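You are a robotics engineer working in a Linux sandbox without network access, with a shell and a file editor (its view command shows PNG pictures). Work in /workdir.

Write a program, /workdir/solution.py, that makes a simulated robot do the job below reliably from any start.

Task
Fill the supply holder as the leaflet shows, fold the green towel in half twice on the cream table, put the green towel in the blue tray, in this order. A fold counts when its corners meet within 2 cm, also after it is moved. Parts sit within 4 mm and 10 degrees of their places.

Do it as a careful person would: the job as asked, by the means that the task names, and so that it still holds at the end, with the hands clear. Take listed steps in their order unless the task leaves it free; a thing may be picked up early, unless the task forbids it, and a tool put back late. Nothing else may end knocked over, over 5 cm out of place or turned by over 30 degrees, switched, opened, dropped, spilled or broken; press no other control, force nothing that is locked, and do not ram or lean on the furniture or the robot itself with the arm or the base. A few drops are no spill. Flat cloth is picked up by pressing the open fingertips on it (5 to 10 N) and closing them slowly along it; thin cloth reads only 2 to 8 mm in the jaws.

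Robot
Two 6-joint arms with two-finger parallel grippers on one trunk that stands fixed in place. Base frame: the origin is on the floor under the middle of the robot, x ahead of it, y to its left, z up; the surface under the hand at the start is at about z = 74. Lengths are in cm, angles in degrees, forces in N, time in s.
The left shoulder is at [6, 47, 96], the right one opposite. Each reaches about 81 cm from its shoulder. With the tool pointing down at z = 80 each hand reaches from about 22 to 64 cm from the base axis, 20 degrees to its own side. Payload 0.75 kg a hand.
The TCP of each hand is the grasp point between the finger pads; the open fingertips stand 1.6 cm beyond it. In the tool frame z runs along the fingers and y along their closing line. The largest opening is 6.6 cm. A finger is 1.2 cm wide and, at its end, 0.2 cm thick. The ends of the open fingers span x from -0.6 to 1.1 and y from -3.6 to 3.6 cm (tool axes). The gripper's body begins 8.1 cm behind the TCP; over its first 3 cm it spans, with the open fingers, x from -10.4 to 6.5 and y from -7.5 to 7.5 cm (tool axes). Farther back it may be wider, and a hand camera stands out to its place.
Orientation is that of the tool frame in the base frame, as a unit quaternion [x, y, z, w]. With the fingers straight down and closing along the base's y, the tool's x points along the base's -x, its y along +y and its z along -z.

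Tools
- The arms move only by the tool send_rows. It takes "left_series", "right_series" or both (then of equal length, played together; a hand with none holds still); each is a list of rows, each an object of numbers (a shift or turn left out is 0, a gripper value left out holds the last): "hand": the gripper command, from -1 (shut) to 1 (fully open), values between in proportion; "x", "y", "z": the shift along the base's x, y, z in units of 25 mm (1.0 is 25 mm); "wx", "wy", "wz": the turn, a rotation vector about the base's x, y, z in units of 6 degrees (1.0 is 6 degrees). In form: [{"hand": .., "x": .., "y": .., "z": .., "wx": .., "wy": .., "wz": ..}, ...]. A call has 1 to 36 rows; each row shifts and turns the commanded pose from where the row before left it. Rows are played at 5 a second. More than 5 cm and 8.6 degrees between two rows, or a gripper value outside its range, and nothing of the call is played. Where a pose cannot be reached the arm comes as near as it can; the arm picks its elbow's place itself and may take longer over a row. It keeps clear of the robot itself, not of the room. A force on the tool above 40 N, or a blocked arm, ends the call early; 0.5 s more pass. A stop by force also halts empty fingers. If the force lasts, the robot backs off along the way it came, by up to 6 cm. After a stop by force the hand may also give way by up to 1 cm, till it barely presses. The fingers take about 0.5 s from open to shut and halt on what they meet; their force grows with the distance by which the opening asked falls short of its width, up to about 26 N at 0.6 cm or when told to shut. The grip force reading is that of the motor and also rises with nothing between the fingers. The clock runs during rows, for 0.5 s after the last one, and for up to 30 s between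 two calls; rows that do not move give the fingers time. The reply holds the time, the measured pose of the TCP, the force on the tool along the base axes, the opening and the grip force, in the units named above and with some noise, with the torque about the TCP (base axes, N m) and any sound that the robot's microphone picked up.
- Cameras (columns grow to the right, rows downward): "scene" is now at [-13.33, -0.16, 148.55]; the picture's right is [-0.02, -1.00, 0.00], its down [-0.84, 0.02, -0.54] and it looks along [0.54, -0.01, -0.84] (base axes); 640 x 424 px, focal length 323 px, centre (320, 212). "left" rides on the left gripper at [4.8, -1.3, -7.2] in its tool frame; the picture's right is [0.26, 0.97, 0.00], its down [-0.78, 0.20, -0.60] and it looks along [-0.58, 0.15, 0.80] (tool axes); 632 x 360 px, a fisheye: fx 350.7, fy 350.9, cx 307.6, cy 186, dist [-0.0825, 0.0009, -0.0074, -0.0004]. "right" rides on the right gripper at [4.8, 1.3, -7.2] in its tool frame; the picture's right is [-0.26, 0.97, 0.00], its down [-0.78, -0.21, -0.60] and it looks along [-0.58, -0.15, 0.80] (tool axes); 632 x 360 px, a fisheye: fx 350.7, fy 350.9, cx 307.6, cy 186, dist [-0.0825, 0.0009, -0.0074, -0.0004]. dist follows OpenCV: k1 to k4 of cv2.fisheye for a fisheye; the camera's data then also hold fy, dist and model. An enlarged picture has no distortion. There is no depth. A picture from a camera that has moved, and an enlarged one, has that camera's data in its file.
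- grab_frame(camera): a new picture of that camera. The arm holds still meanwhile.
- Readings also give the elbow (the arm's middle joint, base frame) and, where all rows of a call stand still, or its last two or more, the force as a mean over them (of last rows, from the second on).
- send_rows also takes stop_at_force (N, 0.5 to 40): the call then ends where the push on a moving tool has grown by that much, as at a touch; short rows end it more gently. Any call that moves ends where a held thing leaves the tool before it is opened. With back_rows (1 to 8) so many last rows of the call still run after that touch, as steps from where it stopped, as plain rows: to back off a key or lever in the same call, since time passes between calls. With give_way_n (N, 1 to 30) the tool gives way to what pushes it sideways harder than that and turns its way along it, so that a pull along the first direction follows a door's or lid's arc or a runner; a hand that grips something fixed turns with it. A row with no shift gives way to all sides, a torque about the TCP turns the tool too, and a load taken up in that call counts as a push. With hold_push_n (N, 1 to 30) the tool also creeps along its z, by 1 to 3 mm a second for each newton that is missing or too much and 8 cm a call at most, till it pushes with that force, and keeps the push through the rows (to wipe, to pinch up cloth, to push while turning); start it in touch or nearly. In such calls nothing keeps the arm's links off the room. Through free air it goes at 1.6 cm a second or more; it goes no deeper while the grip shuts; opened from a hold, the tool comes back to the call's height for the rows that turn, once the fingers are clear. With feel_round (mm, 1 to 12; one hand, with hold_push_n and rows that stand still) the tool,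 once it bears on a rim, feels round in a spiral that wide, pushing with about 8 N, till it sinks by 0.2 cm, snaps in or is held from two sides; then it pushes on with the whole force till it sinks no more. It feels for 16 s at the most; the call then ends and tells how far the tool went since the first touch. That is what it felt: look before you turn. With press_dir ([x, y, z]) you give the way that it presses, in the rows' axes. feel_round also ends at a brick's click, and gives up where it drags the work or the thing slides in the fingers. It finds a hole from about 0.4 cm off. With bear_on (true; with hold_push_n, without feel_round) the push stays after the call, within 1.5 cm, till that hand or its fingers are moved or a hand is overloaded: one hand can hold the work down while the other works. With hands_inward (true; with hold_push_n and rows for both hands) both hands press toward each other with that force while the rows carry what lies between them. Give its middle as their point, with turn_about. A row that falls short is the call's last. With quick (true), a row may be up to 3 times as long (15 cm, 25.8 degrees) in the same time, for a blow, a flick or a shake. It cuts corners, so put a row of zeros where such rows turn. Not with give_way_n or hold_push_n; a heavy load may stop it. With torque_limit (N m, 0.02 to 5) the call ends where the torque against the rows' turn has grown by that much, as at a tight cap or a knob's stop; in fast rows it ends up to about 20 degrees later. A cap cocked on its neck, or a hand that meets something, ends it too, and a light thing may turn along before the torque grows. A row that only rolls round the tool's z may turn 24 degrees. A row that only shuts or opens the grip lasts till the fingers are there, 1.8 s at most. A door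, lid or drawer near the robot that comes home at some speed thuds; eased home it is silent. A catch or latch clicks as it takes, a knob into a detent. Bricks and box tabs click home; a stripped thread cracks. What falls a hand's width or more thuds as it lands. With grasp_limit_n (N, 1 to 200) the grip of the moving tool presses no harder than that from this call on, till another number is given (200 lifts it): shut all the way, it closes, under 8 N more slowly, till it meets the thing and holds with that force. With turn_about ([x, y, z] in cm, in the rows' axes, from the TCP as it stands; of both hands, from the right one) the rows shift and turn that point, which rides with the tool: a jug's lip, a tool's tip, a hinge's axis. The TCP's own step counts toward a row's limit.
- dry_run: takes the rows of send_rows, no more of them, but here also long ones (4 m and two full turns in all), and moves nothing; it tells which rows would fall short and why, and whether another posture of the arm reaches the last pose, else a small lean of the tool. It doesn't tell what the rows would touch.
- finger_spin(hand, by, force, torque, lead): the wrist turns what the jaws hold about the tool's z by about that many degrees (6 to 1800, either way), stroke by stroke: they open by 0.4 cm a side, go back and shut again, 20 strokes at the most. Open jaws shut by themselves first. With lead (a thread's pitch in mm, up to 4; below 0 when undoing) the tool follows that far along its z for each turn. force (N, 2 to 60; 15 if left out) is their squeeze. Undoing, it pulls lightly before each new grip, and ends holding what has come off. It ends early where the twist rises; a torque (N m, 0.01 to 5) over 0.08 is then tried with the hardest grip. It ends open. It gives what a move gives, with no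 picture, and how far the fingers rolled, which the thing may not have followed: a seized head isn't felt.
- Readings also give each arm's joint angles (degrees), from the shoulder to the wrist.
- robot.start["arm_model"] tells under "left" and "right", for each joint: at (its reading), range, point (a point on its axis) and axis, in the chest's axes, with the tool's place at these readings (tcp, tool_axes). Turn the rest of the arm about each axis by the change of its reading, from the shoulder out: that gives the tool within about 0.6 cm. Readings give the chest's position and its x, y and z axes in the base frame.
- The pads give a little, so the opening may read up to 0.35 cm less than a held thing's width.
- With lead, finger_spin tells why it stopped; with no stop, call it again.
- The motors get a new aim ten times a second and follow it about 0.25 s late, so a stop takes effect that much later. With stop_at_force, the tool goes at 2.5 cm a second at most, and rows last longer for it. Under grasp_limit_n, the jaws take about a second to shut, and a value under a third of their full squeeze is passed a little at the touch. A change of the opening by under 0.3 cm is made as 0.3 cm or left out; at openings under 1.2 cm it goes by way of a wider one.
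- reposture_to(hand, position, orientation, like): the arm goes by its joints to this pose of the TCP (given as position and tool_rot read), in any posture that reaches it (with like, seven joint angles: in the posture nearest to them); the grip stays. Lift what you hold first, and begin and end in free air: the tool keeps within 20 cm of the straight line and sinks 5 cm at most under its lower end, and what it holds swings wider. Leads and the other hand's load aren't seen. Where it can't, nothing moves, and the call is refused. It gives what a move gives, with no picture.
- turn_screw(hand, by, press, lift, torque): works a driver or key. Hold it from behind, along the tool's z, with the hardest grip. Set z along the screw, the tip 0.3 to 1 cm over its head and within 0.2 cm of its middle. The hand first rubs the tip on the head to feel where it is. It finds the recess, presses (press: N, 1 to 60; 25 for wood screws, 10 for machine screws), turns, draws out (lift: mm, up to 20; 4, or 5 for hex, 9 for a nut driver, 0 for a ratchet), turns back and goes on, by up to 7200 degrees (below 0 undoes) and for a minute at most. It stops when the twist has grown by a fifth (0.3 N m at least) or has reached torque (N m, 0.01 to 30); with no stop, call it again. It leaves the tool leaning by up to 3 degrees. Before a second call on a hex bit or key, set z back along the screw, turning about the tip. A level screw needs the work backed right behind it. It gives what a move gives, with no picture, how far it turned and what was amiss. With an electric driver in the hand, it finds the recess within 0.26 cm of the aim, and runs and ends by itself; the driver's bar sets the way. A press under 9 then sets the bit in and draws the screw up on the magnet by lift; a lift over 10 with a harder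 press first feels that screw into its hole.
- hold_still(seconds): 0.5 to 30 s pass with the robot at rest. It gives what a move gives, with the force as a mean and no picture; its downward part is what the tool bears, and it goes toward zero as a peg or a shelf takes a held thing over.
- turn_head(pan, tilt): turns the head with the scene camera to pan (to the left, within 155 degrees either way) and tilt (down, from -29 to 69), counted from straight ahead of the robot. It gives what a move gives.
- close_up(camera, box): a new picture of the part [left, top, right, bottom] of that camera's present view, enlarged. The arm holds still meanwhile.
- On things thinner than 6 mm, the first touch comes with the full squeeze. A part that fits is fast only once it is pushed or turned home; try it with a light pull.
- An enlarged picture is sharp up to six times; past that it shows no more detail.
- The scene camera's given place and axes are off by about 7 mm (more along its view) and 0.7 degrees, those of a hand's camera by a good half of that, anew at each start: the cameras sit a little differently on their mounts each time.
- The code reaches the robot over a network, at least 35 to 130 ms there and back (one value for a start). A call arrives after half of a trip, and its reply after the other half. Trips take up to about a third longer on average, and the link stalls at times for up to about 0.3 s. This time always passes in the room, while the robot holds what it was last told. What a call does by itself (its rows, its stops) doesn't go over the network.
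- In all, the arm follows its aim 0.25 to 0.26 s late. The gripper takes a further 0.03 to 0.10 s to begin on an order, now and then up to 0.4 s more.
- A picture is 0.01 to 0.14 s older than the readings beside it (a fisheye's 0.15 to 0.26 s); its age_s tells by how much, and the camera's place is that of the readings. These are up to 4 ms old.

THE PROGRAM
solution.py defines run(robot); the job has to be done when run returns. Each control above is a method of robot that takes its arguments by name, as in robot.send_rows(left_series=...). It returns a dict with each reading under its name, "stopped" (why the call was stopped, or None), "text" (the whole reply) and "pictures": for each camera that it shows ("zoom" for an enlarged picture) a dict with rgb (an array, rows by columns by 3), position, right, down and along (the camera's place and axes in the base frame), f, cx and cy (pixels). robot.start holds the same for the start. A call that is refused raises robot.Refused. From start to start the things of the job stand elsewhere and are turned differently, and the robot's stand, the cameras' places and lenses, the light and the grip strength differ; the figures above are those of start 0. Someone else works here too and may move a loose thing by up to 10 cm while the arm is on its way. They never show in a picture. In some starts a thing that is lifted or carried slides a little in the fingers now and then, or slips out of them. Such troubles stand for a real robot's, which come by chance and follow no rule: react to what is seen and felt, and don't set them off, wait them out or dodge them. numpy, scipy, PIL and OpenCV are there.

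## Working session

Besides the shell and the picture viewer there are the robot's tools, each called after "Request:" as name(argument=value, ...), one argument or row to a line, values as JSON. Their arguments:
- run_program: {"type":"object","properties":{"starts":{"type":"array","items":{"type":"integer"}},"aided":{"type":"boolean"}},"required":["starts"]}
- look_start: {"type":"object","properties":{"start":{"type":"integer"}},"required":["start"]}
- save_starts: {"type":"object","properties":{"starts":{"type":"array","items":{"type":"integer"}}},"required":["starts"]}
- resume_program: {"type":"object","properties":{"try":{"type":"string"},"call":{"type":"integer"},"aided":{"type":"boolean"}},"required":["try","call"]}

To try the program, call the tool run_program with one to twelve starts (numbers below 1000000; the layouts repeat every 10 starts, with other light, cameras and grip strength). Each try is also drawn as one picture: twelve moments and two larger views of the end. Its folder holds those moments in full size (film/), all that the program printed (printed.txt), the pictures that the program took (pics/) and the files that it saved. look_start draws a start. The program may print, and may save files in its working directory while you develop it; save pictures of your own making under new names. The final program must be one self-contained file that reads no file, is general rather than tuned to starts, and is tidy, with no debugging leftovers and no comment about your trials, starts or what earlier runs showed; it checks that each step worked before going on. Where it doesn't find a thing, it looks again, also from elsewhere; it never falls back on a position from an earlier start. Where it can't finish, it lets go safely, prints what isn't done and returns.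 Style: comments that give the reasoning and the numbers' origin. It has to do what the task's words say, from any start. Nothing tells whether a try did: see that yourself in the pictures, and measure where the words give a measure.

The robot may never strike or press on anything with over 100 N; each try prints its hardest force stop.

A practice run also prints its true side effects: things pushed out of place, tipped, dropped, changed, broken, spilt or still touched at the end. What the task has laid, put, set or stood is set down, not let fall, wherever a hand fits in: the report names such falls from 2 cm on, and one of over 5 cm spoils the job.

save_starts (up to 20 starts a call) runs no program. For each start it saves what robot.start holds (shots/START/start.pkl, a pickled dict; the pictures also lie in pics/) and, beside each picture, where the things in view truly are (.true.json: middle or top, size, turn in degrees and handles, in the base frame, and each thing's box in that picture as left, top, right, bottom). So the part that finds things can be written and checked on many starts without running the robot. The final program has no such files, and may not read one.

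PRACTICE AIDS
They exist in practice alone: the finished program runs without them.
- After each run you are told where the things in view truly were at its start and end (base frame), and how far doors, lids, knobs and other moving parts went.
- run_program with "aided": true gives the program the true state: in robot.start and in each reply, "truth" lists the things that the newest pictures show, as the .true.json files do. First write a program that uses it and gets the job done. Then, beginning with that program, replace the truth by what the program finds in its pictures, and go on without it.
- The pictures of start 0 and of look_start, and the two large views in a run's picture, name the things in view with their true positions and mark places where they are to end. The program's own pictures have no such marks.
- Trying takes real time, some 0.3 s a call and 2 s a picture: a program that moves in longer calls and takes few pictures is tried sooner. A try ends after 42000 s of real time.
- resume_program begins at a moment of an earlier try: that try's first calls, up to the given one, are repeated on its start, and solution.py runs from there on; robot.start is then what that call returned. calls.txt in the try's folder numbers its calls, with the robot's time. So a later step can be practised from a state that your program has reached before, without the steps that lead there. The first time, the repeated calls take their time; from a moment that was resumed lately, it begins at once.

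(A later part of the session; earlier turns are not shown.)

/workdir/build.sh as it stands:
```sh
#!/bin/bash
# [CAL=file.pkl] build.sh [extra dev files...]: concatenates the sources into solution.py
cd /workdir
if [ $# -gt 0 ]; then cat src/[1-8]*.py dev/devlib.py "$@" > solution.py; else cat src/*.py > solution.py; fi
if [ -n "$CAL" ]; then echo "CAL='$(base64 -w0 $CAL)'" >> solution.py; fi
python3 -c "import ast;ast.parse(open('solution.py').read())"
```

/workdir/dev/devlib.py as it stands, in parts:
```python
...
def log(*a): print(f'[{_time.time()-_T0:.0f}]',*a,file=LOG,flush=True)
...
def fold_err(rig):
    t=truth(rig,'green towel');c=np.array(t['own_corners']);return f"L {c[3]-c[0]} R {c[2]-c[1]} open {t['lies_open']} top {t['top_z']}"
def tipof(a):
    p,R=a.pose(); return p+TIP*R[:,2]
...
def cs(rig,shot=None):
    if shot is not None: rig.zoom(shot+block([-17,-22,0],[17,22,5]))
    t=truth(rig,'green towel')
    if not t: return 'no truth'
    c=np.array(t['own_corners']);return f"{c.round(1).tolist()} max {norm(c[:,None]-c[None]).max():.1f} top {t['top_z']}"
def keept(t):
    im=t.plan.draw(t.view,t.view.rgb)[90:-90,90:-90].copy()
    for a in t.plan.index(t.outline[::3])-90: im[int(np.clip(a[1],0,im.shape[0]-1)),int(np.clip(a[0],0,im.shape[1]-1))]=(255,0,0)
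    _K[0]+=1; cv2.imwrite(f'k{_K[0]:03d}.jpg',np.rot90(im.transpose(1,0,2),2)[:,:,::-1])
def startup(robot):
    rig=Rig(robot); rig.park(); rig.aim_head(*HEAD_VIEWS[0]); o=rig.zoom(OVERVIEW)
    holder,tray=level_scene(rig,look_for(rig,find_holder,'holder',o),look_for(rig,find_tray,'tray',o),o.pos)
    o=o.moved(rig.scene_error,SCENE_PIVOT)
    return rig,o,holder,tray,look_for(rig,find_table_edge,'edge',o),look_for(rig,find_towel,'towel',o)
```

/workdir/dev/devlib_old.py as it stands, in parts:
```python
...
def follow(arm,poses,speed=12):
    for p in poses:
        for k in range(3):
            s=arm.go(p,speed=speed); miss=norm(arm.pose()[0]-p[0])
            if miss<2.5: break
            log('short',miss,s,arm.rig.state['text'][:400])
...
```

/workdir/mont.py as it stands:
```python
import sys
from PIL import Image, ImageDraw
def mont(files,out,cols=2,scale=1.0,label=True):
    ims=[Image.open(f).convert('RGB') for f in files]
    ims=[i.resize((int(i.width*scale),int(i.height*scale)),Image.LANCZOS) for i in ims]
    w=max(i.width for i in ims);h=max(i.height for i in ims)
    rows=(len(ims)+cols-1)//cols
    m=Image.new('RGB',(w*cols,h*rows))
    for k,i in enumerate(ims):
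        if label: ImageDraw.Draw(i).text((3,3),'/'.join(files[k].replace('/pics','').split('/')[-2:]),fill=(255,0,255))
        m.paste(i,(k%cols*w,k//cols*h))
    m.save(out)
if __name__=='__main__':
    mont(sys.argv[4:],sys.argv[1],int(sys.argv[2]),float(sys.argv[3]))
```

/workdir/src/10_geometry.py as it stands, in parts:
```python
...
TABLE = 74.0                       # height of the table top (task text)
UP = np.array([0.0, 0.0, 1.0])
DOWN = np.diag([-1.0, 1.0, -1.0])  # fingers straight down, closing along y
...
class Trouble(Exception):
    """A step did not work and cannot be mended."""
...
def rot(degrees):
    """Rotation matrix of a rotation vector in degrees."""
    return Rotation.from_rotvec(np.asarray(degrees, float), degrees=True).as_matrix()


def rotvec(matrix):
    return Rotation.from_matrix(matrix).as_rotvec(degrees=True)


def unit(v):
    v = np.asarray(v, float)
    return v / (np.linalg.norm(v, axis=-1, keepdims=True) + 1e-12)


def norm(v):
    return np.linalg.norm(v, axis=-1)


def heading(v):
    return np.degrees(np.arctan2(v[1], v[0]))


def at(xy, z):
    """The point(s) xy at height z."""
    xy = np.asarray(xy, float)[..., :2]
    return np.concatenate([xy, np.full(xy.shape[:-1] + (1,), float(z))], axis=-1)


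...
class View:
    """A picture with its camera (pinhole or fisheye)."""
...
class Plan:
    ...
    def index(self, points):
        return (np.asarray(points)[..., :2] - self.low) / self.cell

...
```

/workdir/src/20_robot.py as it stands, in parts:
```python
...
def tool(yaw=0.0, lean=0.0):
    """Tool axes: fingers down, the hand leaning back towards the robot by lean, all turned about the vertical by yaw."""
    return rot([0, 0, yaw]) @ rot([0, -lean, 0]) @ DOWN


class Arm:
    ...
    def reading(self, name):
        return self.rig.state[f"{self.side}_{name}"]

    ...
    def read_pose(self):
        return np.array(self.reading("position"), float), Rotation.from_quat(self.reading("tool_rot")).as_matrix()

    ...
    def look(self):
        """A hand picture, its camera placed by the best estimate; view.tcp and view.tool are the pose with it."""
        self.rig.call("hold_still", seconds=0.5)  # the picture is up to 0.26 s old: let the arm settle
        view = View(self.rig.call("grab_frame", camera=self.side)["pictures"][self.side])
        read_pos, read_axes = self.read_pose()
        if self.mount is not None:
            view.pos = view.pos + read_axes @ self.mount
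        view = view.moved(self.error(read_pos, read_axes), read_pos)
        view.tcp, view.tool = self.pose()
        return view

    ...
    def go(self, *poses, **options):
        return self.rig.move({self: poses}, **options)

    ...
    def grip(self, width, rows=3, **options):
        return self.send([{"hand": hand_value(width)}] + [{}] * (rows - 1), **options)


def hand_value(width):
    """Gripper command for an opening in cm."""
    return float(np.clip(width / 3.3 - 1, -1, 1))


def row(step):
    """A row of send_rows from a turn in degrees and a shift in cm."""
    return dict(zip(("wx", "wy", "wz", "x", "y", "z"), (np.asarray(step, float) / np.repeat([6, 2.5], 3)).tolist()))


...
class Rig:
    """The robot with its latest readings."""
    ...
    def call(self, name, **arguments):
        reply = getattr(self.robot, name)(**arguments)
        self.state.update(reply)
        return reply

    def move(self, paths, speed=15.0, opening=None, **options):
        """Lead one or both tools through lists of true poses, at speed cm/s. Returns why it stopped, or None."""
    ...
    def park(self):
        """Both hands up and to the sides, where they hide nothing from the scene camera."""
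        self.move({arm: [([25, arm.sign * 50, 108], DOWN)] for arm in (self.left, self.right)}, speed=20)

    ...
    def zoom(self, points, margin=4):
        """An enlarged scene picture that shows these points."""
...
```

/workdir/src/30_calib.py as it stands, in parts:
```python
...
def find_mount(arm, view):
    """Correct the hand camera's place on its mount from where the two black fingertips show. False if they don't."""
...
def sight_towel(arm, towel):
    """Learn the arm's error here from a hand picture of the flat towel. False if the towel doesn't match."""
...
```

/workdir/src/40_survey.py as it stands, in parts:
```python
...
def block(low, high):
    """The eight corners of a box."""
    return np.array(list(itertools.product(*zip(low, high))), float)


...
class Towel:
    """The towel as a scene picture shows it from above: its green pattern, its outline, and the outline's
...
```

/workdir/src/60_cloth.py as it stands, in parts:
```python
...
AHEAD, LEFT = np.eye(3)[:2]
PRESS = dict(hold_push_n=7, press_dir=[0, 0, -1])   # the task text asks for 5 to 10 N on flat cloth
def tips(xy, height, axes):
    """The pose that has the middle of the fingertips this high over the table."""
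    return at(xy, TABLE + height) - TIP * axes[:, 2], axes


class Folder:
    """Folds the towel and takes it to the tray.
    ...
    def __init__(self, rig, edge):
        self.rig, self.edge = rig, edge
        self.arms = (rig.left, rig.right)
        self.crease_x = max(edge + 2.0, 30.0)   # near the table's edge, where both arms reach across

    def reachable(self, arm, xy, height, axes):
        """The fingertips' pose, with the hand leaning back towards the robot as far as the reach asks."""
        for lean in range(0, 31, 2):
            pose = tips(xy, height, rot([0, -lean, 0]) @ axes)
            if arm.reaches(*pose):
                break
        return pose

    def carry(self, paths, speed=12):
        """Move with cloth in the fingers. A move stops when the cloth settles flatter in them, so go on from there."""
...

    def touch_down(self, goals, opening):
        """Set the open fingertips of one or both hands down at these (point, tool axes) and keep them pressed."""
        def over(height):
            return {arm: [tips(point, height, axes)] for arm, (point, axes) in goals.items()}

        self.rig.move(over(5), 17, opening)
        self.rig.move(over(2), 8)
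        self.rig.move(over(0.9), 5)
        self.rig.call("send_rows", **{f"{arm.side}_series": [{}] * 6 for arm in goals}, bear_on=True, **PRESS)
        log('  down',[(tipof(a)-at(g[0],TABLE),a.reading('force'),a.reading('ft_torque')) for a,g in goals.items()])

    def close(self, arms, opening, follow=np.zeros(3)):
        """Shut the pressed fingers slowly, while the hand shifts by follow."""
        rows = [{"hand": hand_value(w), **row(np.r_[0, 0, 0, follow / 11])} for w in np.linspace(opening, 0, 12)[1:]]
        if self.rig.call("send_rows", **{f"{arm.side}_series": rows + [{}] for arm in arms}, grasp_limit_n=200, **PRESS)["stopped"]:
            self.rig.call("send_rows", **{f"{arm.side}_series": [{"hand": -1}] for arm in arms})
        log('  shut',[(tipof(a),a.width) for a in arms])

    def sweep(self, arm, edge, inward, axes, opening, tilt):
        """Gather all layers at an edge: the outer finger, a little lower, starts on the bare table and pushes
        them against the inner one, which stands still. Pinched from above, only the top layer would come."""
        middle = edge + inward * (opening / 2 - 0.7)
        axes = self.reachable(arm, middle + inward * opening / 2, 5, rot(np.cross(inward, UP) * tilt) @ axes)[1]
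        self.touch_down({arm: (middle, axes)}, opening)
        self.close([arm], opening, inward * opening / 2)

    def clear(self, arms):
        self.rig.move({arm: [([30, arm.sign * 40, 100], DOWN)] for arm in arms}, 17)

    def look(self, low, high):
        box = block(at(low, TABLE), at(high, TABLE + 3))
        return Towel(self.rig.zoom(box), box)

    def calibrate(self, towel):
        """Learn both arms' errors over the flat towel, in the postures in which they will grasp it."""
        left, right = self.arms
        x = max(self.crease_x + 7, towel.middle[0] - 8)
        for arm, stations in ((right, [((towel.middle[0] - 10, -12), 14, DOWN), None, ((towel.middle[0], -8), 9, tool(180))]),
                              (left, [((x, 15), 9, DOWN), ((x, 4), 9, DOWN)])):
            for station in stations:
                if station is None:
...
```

View /workdir/pics/a.png

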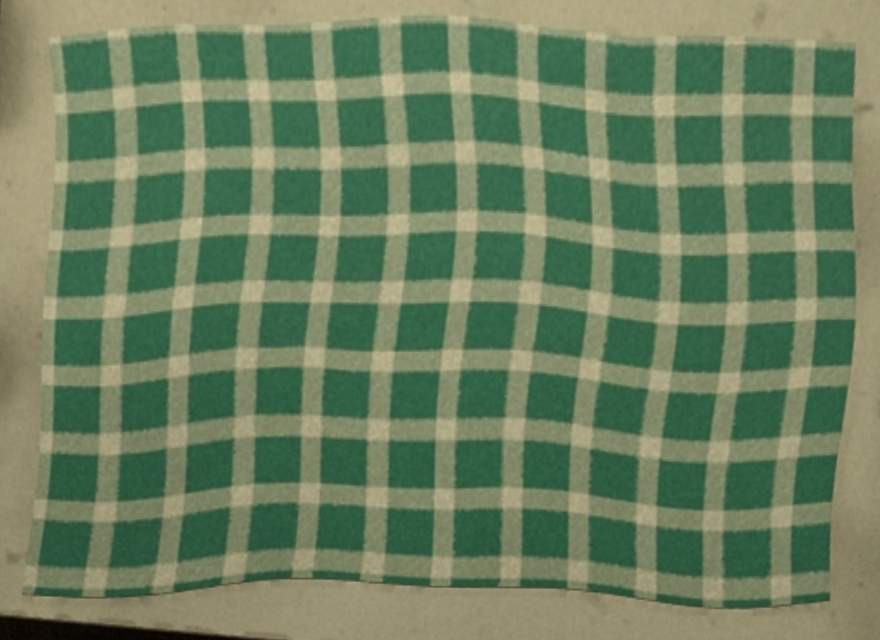

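```bash
cd /workdir
cp src/60_cloth.py dev/cloth_NL.py
python3 - <<'E'
import re
p='/workdir/src/60_cloth.py'; s=open(p).read()
a=s.index('    def touch_down'); 
s=s[:a]+'''    def touch_down(self, goals, opening):
        """Set the open fingertips of one or both hands down at these (point, tool axes) and keep them pressed."""
        def over(height):
            return {arm: [tips(point, height, axes)] for arm, (point, axes) in goals.items()}

        self.rig.move(over(5), 17, opening)
        self.rig.move(over(2), 8)
        self.rig.move(over(0.9), 5)
        still = {f"{arm.side}_series": [{}] * 6 for arm in goals}
        self.rig.call("send_rows", **still, bear_on=True, **PRESS)
        log('  down',[(tipof(a)-at(g[0],TABLE),rotvec(a.pose()[1]@g[1].T),a.reading('force'),a.reading('ft_torque')) for a,g in goals.items()])
        # Half a degree of tilt leaves one finger in the air; giving way to the torque brings both to bear.
        self.rig.call("send_rows", **still, bear_on=True, give_way_n=3, **PRESS)
        log('  level',[(tipof(a)-at(g[0],TABLE),rotvec(a.pose()[1]@g[1].T),a.reading('force'),a.reading('ft_torque')) for a,g in goals.items()])

    def close(self, arms, opening, follow=np.zeros(3)):
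        """Shut the pressed fingers slowly, while the hand shifts by follow."""
        rows = [{"hand": hand_value(w), **row(np.r_[0, 0, 0, follow / 11])} for w in np.linspace(opening, 0, 12)[1:]]
        if self.rig.call("send_rows", **{f"{arm.side}_series": rows + [{}] for arm in arms}, grasp_limit_n=200, **PRESS)["stopped"]:
            self.rig.call("send_rows", **{f"{arm.side}_series": [{"hand": -1}] for arm in arms})
        log('  shut',[(tipof(a),a.width) for a in arms])

    def sweep(self, edge, inward, opening, tilt):
        """Gather all layers at an edge: the outer finger, a little lower, starts on the bare table and pushes
        them against the inner one, which stands still. Pinched from above, only the top layer would come."""
        arm, middle = self.rig.right, edge + inward * (opening / 2 - 0.7)
        axes = rot(np.cross(inward, UP) * tilt) @ tool(heading(inward) % 180 - 90)
        self.touch_down({arm: (middle, self.reachable(arm, middle + inward * opening / 2, 5, axes)[1])}, opening)
        self.close([arm], opening, inward * opening / 2)

    def look(self, low, high):
        box = block(at(low, TABLE), at(high, TABLE + 3))
        return Towel(self.rig.zoom(box), box)

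    def calibrate(self, towel):
        """Learn the right arm's error over the flat towel, in the postures in which it will grasp it."""
        arm, x = self.rig.right, max(self.near + 6, towel.middle[0] - 8)
        for station in (((towel.middle[0] - 10, -12), 14, DOWN), ((x, -3), 9, DOWN), ((x, -15), 9, DOWN)):
            pose = self.reachable(arm, *station)
            arm.go((pose[0] + 5 * UP, pose[1]), pose, speed=17, opening=6.6)
            sight_towel(arm, towel)

    def first_fold(self, towel):
        """Pinch the towel on its long middle line near both ends, lift it till the halves hang together,
        and lay them down away from the robot."""
        corners = towel.corners
        ends = (corners[0] + corners[3]) / 2, (corners[1] + corners[2]) / 2
        along = unit(ends[0] - ends[1])
        goals = {}
        for arm, end in zip(self.arms, ends):
            point = end - arm.sign * 3 * along
            goals[arm] = point, tool(heading(along) - 90 - arm.sign * 90)
        self.rig.move({arm: [tips(point, 14, axes), tips(point, 7, axes)] for arm, (point, axes) in goals.items()}, 17, 6.0)
        for arm in self.arms:
            sight_towel(arm, towel)
        self.touch_down(goals, 6.0)
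        self.close(self.arms, 6.0)
        log('pinched',cs(self.rig,towel.middle))
        if min(arm.width for arm in self.arms) < 0.15:
            raise Trouble("the towel was not caught")
        half = norm(goals[self.arms[0]][0] - goals[self.arms[1]][0]) / 2 - 0.3   # a little slack

        def over(arm, x, z, lean):   # x from the crease's place
            return self.reachable(arm, (self.near + 14 + x, arm.sign * half), z, rot([0, lean, 0]) @ tool(-arm.sign * 90))

        lay = [(-16.3, 14, 0), (-12.3, 10, 6), (-7.3, 5, 12)]
        self.carry({arm: [tips(point, 6, axes), tips(point, 15, axes)] + [over(arm, *p) for p in lay]
                    for arm, (point, axes) in goals.items()})
        self.carry({arm: [over(arm, -3.3, 2.5, 14), over(arm, -1.3, 1.8, 14)] for arm in self.arms})
        self.rig.call("send_rows", **{f"{arm.side}_series": [{"hand": hand_value(2.5)}, {}] for arm in self.arms})
        self.rig.move({arm: [over(arm, 2.7, 2.5, 10), over(arm, 2.7, 10, 0)] for arm in self.arms}, 14)
        self.rig.move({arm: [([32, arm.sign * 38, 98], DOWN)] for arm in self.arms}, 17)

    def second_fold(self):
        """Take the strip's right end, draw it up till the left end lies in the middle, and carry it over to that."""
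        arm = self.rig.right
        strip = self.look((self.near - 4, -26), (self.near + 20, 26))
        log('FOLD1',fold_err(self.rig),cs(self.rig)); log('  seen',strip.corners[:,:2].ravel()); keept(strip)
        ahead, left = strip.axes.T[:2]
        end = strip.edge(strip.corners[1] + 6.7 * ahead, -left)
        self.sweep(end, left, 5.5, 2)
        x = end[0]
        self.carry({arm: [tips((x, y), z, rot([lean, 0, 0]) @ DOWN) for y, z, lean in ((-19, 7, 10), (-25, 13, 20), (-28, 17, 15))]})
        tail = self.look((x - 11, -4), (x + 11, 10))
        log('dragged',cs(self.rig)); log('  seen',tail.corners[:,:2].ravel()); keept(tail)
        end = tail.edge(tail.corners[0] + 6.7 * AHEAD, LEFT)

        def over(y, z, lean=0):
            return self.reachable(arm, end - y * LEFT, z, rot([lean, 0, 0]) @ DOWN)

        self.carry({arm: [over(19.3, 17), over(12.3, 11), over(6.6, 2.8)]})
        arm.grip(2.5, rows=2)
        # The gathered end stands up like a hem; the half-open fingers tip it over, away from the crease.
        arm.go(over(2.3, 1.8, 10), over(-3.7, 1.6, 25), speed=10)
        arm.go(over(0, 10, 30), ([32, -38, 98], DOWN), speed=17)
        return end

    def transfer(self, end, tray):
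        """Lift the folded towel by its open end and lay it into the tray, drawing it towards the robot."""
        arm = self.rig.right
        pack = self.look(end[:2] - [11, 26], end[:2] + [12, 6])
        log('FOLD2',cs(self.rig)); log('  seen',pack.corners[:,:2].ravel()); keept(pack)
        end = pack.edge(pack.corners[0] + 6.0 * AHEAD, LEFT)
        arm.go(self.reachable(arm, end - 3 * LEFT, 12, DOWN), speed=17)
        self.sweep(end, -LEFT, 6.5, 4)

        def pose(xy, z, yaw, lean):
            return self.reachable(arm, xy, z, rot([0, 0, yaw]) @ rot([-lean, 0, 0]) @ DOWN)

        start = end - 5.8 * LEFT
        lay = [(12, 22, 15), (11, 17, 20), (6, 11.5, 30), (1, 7, 40), (-3.5, 4, 45)]
        lay = [pose(tray.pos + x * AHEAD - LEFT, z, 90, lean) for x, z, lean in lay]
        self.carry({arm: [pose(start, 7, 0, 5), pose(start - 3 * LEFT, 21, 0, 10), pose((start + lay[0][0]) / 2, 23, 45, 10)] + lay[:2]})
        self.carry({arm: lay[2:]})
        log('laid',cs(self.rig,tray.pos))
        arm.grip(4.5, rows=3)
        tcp, axes = arm.pose()
        arm.go((tcp - 5 * axes[:, 2] + UP, axes), (tcp - 8 * axes[:, 2] + 12 * UP, axes), speed=15)
        arm.go(([25, -50, 105], tool(90)), speed=17)
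        log('END',cs(self.rig,tray.pos))
'''
s=s.replace("self.crease_x = max(edge + 2.0, 30.0)   # near the table's edge, where both arms reach across","self.near = max(edge + 2.0, 30.0)   # the folded towel's near side: close to the robot, for its reach")
open(p,'w').write(s)

p='/workdir/src/20_robot.py'; s=open(p).read()
s=s.replace('''        view = View(self.rig.call("grab_frame", camera=self.side)["pictures"][self.side])
        read_pos, read_axes = self.read_pose()
''','''        return self.view(self.rig.call("grab_frame", camera=self.side)["pictures"][self.side])

    def view(self, picture):
        view, (read_pos, read_axes) = View(picture), self.read_pose()
''')
open(p,'w').write(s)

p='/workdir/dev/devlib.py'; s=open(p).read()
s=s.replace("    rig=Rig(robot); rig.park();","    rig=Rig(robot)\n    for a in (rig.left,rig.right): find_mount(a,a.view(robot.start['pictures'][a.side]))\n    rig.park();")
s=s.replace('''return f"{c.round(1).tolist()} max''','''return f"{(c[0]).round(1).tolist()}+{(c[1:]-c[0]).round(1).tolist()} max''')
open(p,'w').write(s)
E
cat > dev/exp23.py <<'E'
def run(robot):
    rig,o,holder,tray,edge,towel=startup(robot); log(edge,tray.pos,towel.corners[:,:2].ravel(),cs(rig))
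    A=rig.left; A.go((at(towel.middle+[-10,12,0],90),DOWN),speed=20); sight_towel(A,towel)
    try:
        F=Folder(rig,edge); F.calibrate(towel); F.first_fold(towel); end=F.second_fold(); F.transfer(end,tray)
    except Trouble as e: log('TROUBLE',e)
E
./build.sh dev/exp23.py
```

```text
(no output)
```

Request:
run_program(
  starts=[100,101,102,107],
  aided=true,
)

```text
start 100: the program ran to its end; ended at 119 s after 65 calls; force stops 0; side effects: none; picture: runs/034_start100/film.png
truly, at the start (base frame, cm): green wire spool middle [43.4, 43.1, 75.5], turned -92.0 degrees; red wire spool middle [40.3, 54.5, 75.5], turned -176.0 degrees; black wire spool middle [36.3, 27.5, 75.5], turned -26.0 degrees; glue bottle middle [49.8, 50.3, 77.9], turned -51.0 degrees; blue fuse jar middle [36.3, 34.7, 76.1], turned -118.0 degrees; yellow grease pot middle [34.6, 42.6, 75.6], turned 12.0 degrees; green towel middle [42.1, 2.2, 74.1], its own corners [[26.1, 21.8, 74.1], [29.5, -18.2, 74.1], [57.2, -16.9, 74.1], [53.8, 23.0, 74.1]], 100% lying open; cream table top [60.0, 1.5, 74.0], turned -90.0 degrees; towel tray top [45.0, -33.0, 74.4], turned -90.0 degrees; blue tray middle [45.0, -33.0, 75.7], turned -90.0 degrees; leaflet middle [75.4, 29.7, 87.3], turned -102.0 degrees
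truly, at the end (base frame, cm): green wire spool middle [43.4, 43.1, 75.5], turned -92.0 degrees; red wire spool middle [40.3, 54.5, 75.5], turned -176.0 degrees; black wire spool middle [36.3, 27.5, 75.5], turned -26.0 degrees; glue bottle middle [49.8, 50.3, 77.9], turned -51.0 degrees; blue fuse jar middle [36.3, 34.7, 76.1], turned -118.0 degrees; yellow grease pot middle [34.6, 42.6, 75.6], turned 12.0 degrees; green towel middle [47.4, -34.0, 74.9], its own corners [[35.8, -39.5, 74.6], [38.5, -40.4, 74.8], [38.7, -40.2, 75.0], [38.1, -39.8, 74.5]], 29% lying open; cream table top [60.0, 1.5, 74.0], turned -90.0 degrees; towel tray top [45.0, -33.0, 74.4], turned -90.0 degrees; blue tray middle [45.0, -33.0, 75.7], turned -90.0 degrees

start 101: the program ran to its end; ended at 113 s after 65 calls; force stops 0; side effects: none; picture: runs/034_start101/film.png
truly, at the start (base frame, cm): green wire spool middle [42.2, 47.9, 75.5], turned -106.0 degrees; red wire spool middle [43.5, 39.5, 75.5], turned 169.0 degrees; black wire spool middle [41.1, 29.8, 75.5], turned 156.0 degrees; glue bottle middle [32.7, 34.9, 77.9], turned -107.0 degrees; blue fuse jar middle [29.2, 43.0, 76.1], turned 176.0 degrees; yellow grease pot middle [32.2, 53.2, 75.6], turned 138.0 degrees; green towel middle [50.4, 0.6, 74.1], its own corners [[35.0, 20.6, 74.1], [37.2, -19.4, 74.1], [64.9, -19.0, 74.1], [62.7, 21.1, 74.1]], 100% lying open; cream table top [60.0, 1.5, 74.0], turned -90.0 degrees; towel tray top [45.0, -33.0, 74.4], turned -90.0 degrees; leaflet middle [76.0, 32.2, 87.3], turned -95.0 degrees; blue tray middle [45.0, -33.0, 75.7], turned -90.0 degrees
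truly, at the end (base frame, cm): green wire spool middle [42.2, 47.9, 75.5], turned -106.0 degrees; red wire spool middle [43.5, 39.5, 75.5], turned 169.0 degrees; black wire spool middle [41.1, 29.8, 75.5], turned 156.0 degrees; glue bottle middle [32.7, 34.9, 77.9], turned -107.0 degrees; blue fuse jar middle [29.2, 43.0, 76.1], turned 176.0 degrees; yellow grease pot middle [32.2, 53.2, 75.6], turned 138.0 degrees; green towel middle [48.1, -34.1, 74.9], its own corners [[36.2, -39.0, 74.7], [39.0, -40.5, 74.8], [39.2, -40.2, 75.0], [38.6, -39.0, 74.5]], 28% lying open; cream table top [60.0, 1.5, 74.0], turned -90.0 degrees; towel tray top [45.1, -33.8, 74.4], turned -89.0 degrees; blue tray middle [45.1, -33.8, 75.7], turned -89.0 degrees

start 102: the program ran to its end; ended at 116 s after 65 calls; force stops 0; side effects: none; picture: runs/034_start102/film.png
truly, at the start (base frame, cm): green wire spool middle [55.9, 51.4, 75.5], turned 69.0 degrees; red wire spool middle [49.5, 28.3, 75.5], turned -66.0 degrees; black wire spool middle [38.4, 42.5, 75.5], turned -151.0 degrees; glue bottle middle [38.4, 33.8, 77.9], turned 65.0 degrees; blue fuse jar middle [33.7, 53.8, 76.1], turned 80.0 degrees; yellow grease pot middle [43.2, 53.1, 75.6], turned -28.0 degrees; green towel middle [51.9, 0.5, 74.1], its own corners [[34.6, 18.9, 74.1], [40.8, -20.8, 74.1], [68.3, -17.5, 74.1], [62.1, 22.1, 74.1]], 100% lying open; cream table top [65.0, 1.5, 74.0], turned -90.0 degrees; towel tray top [50.0, -33.0, 74.4], turned -90.0 degrees; blue tray middle [50.0, -33.0, 75.7], turned -90.0 degrees
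truly, at the end (base frame, cm): green wire spool middle [55.9, 51.4, 75.5], turned 69.0 degrees; red wire spool middle [49.5, 28.3, 75.5], turned -66.0 degrees; black wire spool middle [38.4, 42.5, 75.5], turned -151.0 degrees; glue bottle middle [38.4, 33.8, 77.9], turned 65.0 degrees; blue fuse jar middle [33.7, 53.8, 76.1], turned 80.0 degrees; yellow grease pot middle [43.2, 53.1, 75.6], turned -28.0 degrees; green towel middle [50.2, -33.6, 75.1], its own corners [[38.6, -39.3, 74.5], [41.2, -39.7, 74.8], [40.8, -39.2, 75.1], [40.6, -38.9, 74.5]], 28% lying open; cream table top [65.0, 1.5, 74.0], turned -90.0 degrees; towel tray top [50.0, -33.2, 74.4], turned -90.0 degrees; blue tray middle [50.0, -33.2, 75.7], turned -90.0 degrees

start 107: the program ran to its end; ended at 117 s after 65 calls; force stops 0; side effects: none; picture: runs/034_start107/film.png
truly, at the start (base frame, cm): green wire spool middle [46.6, 47.4, 75.5], turned 171.0 degrees; red wire spool middle [42.5, 29.0, 75.5], turned -100.0 degrees; black wire spool middle [51.5, 30.7, 75.5], turned -166.0 degrees; glue bottle middle [49.1, 37.0, 77.9], turned -175.0 degrees; blue fuse jar middle [42.7, 37.4, 76.1], turned 32.0 degrees; yellow grease pot middle [62.8, 51.9, 75.6], turned 32.0 degrees; green towel middle [52.9, -1.1, 74.1], its own corners [[37.3, 18.7, 74.1], [40.0, -21.3, 74.1], [67.6, -20.5, 74.1], [65.0, 19.5, 74.1]], 100% lying open; cream table top [70.0, 1.5, 74.0], turned -90.0 degrees; towel tray top [55.0, -33.0, 74.4], turned -90.0 degrees; blue tray middle [55.0, -33.0, 75.7], turned -90.0 degrees
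truly, at the end (base frame, cm): green wire spool middle [46.6, 47.4, 75.5], turned 171.0 degrees; red wire spool middle [42.5, 29.0, 75.5], turned -100.0 degrees; black wire spool middle [51.5, 30.7, 75.5], turned -166.0 degrees; glue bottle middle [49.1, 37.0, 77.9], turned -175.0 degrees; blue fuse jar middle [42.7, 37.4, 76.1], turned 32.0 degrees; yellow grease pot middle [62.8, 51.9, 75.6], turned 32.0 degrees; green towel middle [56.9, -33.2, 75.3], its own corners [[47.1, -40.7, 74.5], [50.2, -41.2, 74.6], [49.8, -40.7, 75.2], [49.3, -40.4, 74.5]], 27% lying open; cream table top [70.0, 1.5, 74.0], turned -90.0 degrees; towel tray top [55.0, -33.0, 74.4], turned -90.0 degrees
```

```bash
cd /workdir; cat > dev/cs.sh <<'E'
#!/bin/bash
# cloth summary: cs.sh NNN [pattern]
for d in /workdir/runs/$1_*; do echo "== $(basename $d)"; grep -E "${2:-FOLD|END|laid|shut|TROUB|dragged}" $d/log.txt | sed 's/array(//g; s/])/]/g; s/  */ /g' | cut -c1-${3:-200}; done
E
chmod +x dev/cs.sh; dev/cs.sh 034 "FOLD|END|laid|shut|TROUB|dragged|down|level|pinched" 260
L=""; for s in 100 101 102 107; do L="$L runs/034_start$s/k001.jpg runs/034_start$s/k003.jpg $(ls runs/034_start$s/pics/*zoom.png | tail -1)"; done; python3 mont.py pics/a.png 3 0.7 $L
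```

```text
== 034_start100
[128] down [([ 0.07, -0.01, 0.39], [-0.16, -0.33, -0.39], [-2.4, 2.8, 10.7], [0.1, 0.23, -0.1], ([0.26, 0.21, 0.39], [ 0.28, -0.18, -0.2 ], [-4.5, -5.2, 10.7], [-0.1, 0.24, 0.07]]
[147] level [([ 0.06, -0. , 0.4 ], [-0.07, -0.25, -0.38], [-0.8, 2.6, 7.5], [0.12, 0.18, -0.08], ([0.26, 0.22, 0.4 ], [ 0.28, -0.18, -0.2 ], [-2.1, -2.7, 8.1], [-0.06, 0.17, 0.06]]
[312] shut [([39.77, 19.24, 74.37], 0.38), ([ 43.22, -13.94, 74.4 ], 0.32)]
[315] pinched [28.4, 21.8, 74.1]+[[4.3, -39.7, 0.0], [27.5, -38.4, 0.0], [23.0, 1.4, 0.0]] max 47.2 top 75.8
[409] FOLD1 L [ 0.4 -1.7 0. ] R [ 0.8 -1.6 -0.1] open 0.51 top 76.4 [31.2, 20.5, 74.1]+[[-0.2, -39.5, 0.2], [0.6, -41.1, 0.1], [0.4, -1.7, 0.0]] max 41.1 top 76.4
[433] down [([-0.09, 0.15, 0.36], [0.4 , 0.26, 0.26], [-2.7, -1.3, 14.1], [-0.26, 0.07, -0.07]]
[447] level [([-0.09, 0.14, 0.36], [0.4 , 0.26, 0.26], [-0.7, 0.7, 6.5], [0.0, -0.05, -0.01]]
[480] shut [([ 38.64, -16.29, 74.44], 0.27)]
[507] dragged [29.8, 1.4, 74.1]+[[5.5, -33.2, 16.2], [6.9, -33.3, 15.8], [0.5, -1.5, 0.0]] max 37.5 top 93.6
[585] FOLD2 [29.7, 1.3, 74.1]+[[-0.4, -3.5, 0.3], [0.0, -3.8, 0.7], [0.6, -1.5, 0.0]] max 3.9 top 76.8
[616] down [([-0.04, 0.04, 0.59], [ 0.04, 0.13, -0.33], [-5.3, -10.6, 9.2], [0.18, 0.04, 0.05]]
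[633] level [([-0.03, 0.05, 0.59], [ 0.03, -0.1 , -0.32], [-5.7, -9.5, 9.8], [0.13, 0.05, 0.02]]
[685] shut [([35.02, -3.34, 74.67], 0.73)]
[800] laid [37.7, -38.9, 79.5]+[[2.0, -1.2, -0.1], [2.2, -1.1, 0.1], [0.9, 1.2, -2.6]] max 3.8 top 80.0
[831] END [35.8, -39.5, 74.6]+[[2.7, -0.9, 0.2], [2.9, -0.7, 0.4], [2.3, -0.3, -0.1]] max 3.0 top 76.9
== 034_start101
[128] down [([ 0.27, -0.32, 0.22], [-0.45, -0.25, -0.13], [-5.6, 3.1, 10.3], [0.16, -0.03, -0.03], ([0.16, 0.11, 0.51], [ 0.07, -0.29, -0.15], [-5.7, -4.7, 8.8], [-0.15, 0.3, 0.07]]
[148] level [([ 0.29, -0.33, 0.23], [-0.44, -0.26, -0.12], [-4.1, 2.8, 8.5], [0.16, 0.01, -0.06], ([0.28, 0.22, 0.52], [-0.02, -0.21, -0.24], [-5.3, -4.9, 8.7], [-0.03, 0.13, 0.07]]
[244] shut [([50.15, 18.26, 74.23], 0.23), ([ 52.26, -14.82, 74.52], 0.21)]
[246] pinched [37.8, 20.9, 74.1]+[[2.2, -39.9, 0.0], [25.4, -39.9, 0.0], [22.9, 0.1, 0.0]] max 47.3 top 75.9
[352] FOLD1 L [ 0.8 -1.5 -0.1] R [ 0.7 -1.1 -0.1] open 0.52 top 75.9 [30.4, 20.0, 74.2]+[[-0.4, -40.1, 0.0], [0.3, -41.2, -0.1], [0.8, -1.5, -0.1]] max 41.2 top 75.9
[382] down [([-0.02, 0.12, 0.44], [ 0.22, -0.11, -0.27], [-1.3, -0.7, 13.0], [-0.35, 0.01, -0.08]]
[397] level [([-0.03, 0.11, 0.44], [ 0.22, -0.11, -0.27], [1.0, 1.2, 7.4], [-0.26, 0.05, -0.01]]
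[430] shut [([ 38.51, -16.36, 74.5 ], 0.47)]
[456] dragged [29.2, 0.4, 74.3]+[[4.9, -33.2, 15.8], [6.5, -33.2, 15.5], [1.0, -1.1, -0.2]] max 37.2 top 93.6
[537] FOLD2 [29.2, 0.4, 74.3]+[[-0.3, -4.0, 0.1], [0.0, -4.2, 0.3], [1.0, -1.2, -0.2]] max 4.2 top 76.4
[568] down [([-0.02, 0.12, 0.57], [ 0.46, -0.29, -0.27], [-1.1, -0.5, 12.0], [0.3, 0.06, 0.06]]
[584] level [([-0.02, 0.1 , 0.58], [ 0.46, -0.29, -0.27], [0.8, 0.8, 6.9], [0.23, 0.04, 0.03]]
[628] shut [([35.59, -4.01, 74.67], 0.63)]
[762] laid [38.2, -38.3, 78.2]+[[1.4, -1.7, 0.4], [1.7, -1.5, 0.8], [1.9, 0.7, -0.9]] max 2.8 top 80.0
[793] END [36.2, -39.0, 74.7]+[[2.8, -1.5, 0.1], [3.0, -1.2, 0.3], [2.4, 0.0, -0.2]] max 3.2 top 77.2
== 034_start102
[125] down [([ 0.2 , -0.05, 0.05], [-0.31, -0.45, 0.09], [-5.9, 3.6, 10.3], [0.14, 0.27, -0.07], ([0.3 , 0.25, 0.24], [ 0.33, -0.58, -0.02], [-6.7, -4.2, 10.5], [-0.16, 0.43, 0.08]]
[146] level [([ 0.22, -0.07, 0.06], [-0.32, -0.45, 0.09], [-6.1, 2.8, 8.9], [0.08, 0.2, -0.06], ([0.35, 0.27, 0.25], [ 0.42, -0.66, -0.02], [-5.2, -3.7, 7.2], [-0.1, 0.15, 0.05]]
[282] shut [([49.04, 17.67, 74.03], 0.21), ([ 54.47, -15.31, 74.23], 0.54)]
[284] pinched [37.5, 19.3, 74.1]+[[6.3, -39.6, 0.0], [29.5, -36.9, 0.0], [22.9, 2.6, 0.0]] max 47.2 top 75.9
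[387] FOLD1 L [ 0.9 -1.4 -0.1] R [ 0.8 -1.3 -0.1] open 0.52 top 75.9 [33.9, 20.7, 74.2]+[[-1.2, -40.1, 0.0], [-0.4, -41.4, -0.1], [0.9, -1.4, -0.1]] max 41.4 top 75.9
[410] down [([-0.08, 0.29, 0.23], [ 0.53, -0.46, -0.22], [-3.8, -1.7, 10.5], [-0.21, 0.03, -0.11]]
[423] level [([-0.09, 0.29, 0.22], [ 0.53, -0.34, -0.22], [-2.5, -1.8, 9.0], [-0.16, -0.01, -0.07]]
[454] shut [([ 40.53, -15.99, 74.28], 0.46)]
[484] dragged [32.2, 1.2, 74.2]+[[4.5, -33.3, 15.9], [6.0, -33.4, 15.6], [1.0, -1.2, -0.1]] max 37.3 top 93.7
[560] FOLD2 [32.2, 1.4, 74.2]+[[0.4, -2.3, 0.2], [1.0, -1.4, 1.2], [1.0, -1.3, -0.1]] max 2.3 top 77.6
[600] down [([0.02, 0.15, 0.48], [ 0.23, -0.1 , 0.11], [-3.5, -6.0, 11.2], [0.21, 0.1, 0.12]]
[623] level [([0.02, 0.14, 0.48], [ 0.23, -0.1 , 0.1 ], [0.2, -1.6, 7.8], [0.32, 0.01, 0.12]]
[671] shut [([37.83, -3.53, 74.51], 0.74)]
[796] laid [42.5, -37.9, 77.3]+[[0.8, -1.9, 3.6], [-0.2, -1.2, 5.3], [0.9, 0.1, 0.4]] max 5.4 top 82.6
[828] END [38.6, -39.3, 74.5]+[[2.6, -0.4, 0.3], [2.2, 0.1, 0.6], [2.0, 0.4, 0.0]] max 2.6 top 77.5
== 034_start107
[132] down [([-0. , -0.1, 0.7], [-0.16, -0.17, 0.33], [-0.3, 1.5, 10.3], [0.14, 0.26, -0.02], ([0.32, 0.3 , 0.4 ], [ 0.25, -0.4 , -0.17], [-6.1, -3.6, 9.0], [-0.17, 0.33, 0.0]]
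[152] level [([-0.01, -0.09, 0.7 ], [-0.16, -0.17, 0.33], [0.8, -0.5, 9.3], [0.05, 0.11, 0.0], ([0.32, 0.3 , 0.41], [ 0.33, -0.32, -0.17], [-5.2, -3.0, 6.8], [-0.11, 0.17, -0.04]]
[249] shut [([52.41, 14.81, 74.72], 0.28), ([ 55.39, -18.58, 74.38], 0.44)]
[251] pinched [39.3, 18.6, 74.1]+[[4.1, -39.8, 0.0], [27.1, -38.8, 0.0], [23.1, 1.0, 0.0]] max 47.3 top 75.9
[348] FOLD1 L [ 0.3 -2. 0. ] R [ 0.8 -1.3 -0.1] open 0.53 top 76.1 [37.9, 21.5, 74.1]+[[0.0, -39.6, 0.1], [0.8, -40.9, 0.0], [0.3, -2.0, 0.0]] max 40.9 top 76.1
[374] down [([0.05, 0.04, 0.33], [-0.26, 0.09, -0.13], [-5.7, -5.1, 13.1], [-0.23, 0.16, -0.17]]
[387] level [([0.04, 0.04, 0.34], [-0.26, 0.09, -0.13], [-1.7, -2.2, 7.3], [0.02, 0.0, -0.14]]
[424] shut [([ 47.11, -15.91, 74.38], 1.07)]
[455] dragged [35.3, 1.7, 74.2]+[[5.5, -24.6, 17.1], [8.3, -33.1, 14.3], [0.9, -1.1, -0.1]] max 37.0 top 92.6
[536] FOLD2 [35.3, 1.7, 74.2]+[[0.6, -4.1, 0.2], [-0.5, -5.4, 2.3], [0.9, -1.1, -0.1]] max 5.9 top 76.6
[572] down [([0.15, 0.11, 0.37], [ 0.31, -0.15, -0. ], [-8.1, -11.9, 10.0], [0.15, 0.11, 0.14]]
[593] level [([0.16, 0.1 , 0.37], [ 0.42, -0.27, -0. ], [1.8, 2.0, 8.6], [0.03, 0.2, 0.15]]
[639] shut [([41.94, -3.99, 74.5 ], 0.61)]
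[776] laid [48.2, -38.4, 78.3]+[[2.2, -2.4, 0.0], [2.6, -2.4, 1.4], [1.9, 2.0, -1.6]] max 5.4 top 82.1
[805] END [47.1, -40.7, 74.5]+[[3.1, -0.5, 0.1], [2.7, 0.0, 0.7], [2.2, 0.3, 0.0]] max 3.1 top 77.0
```

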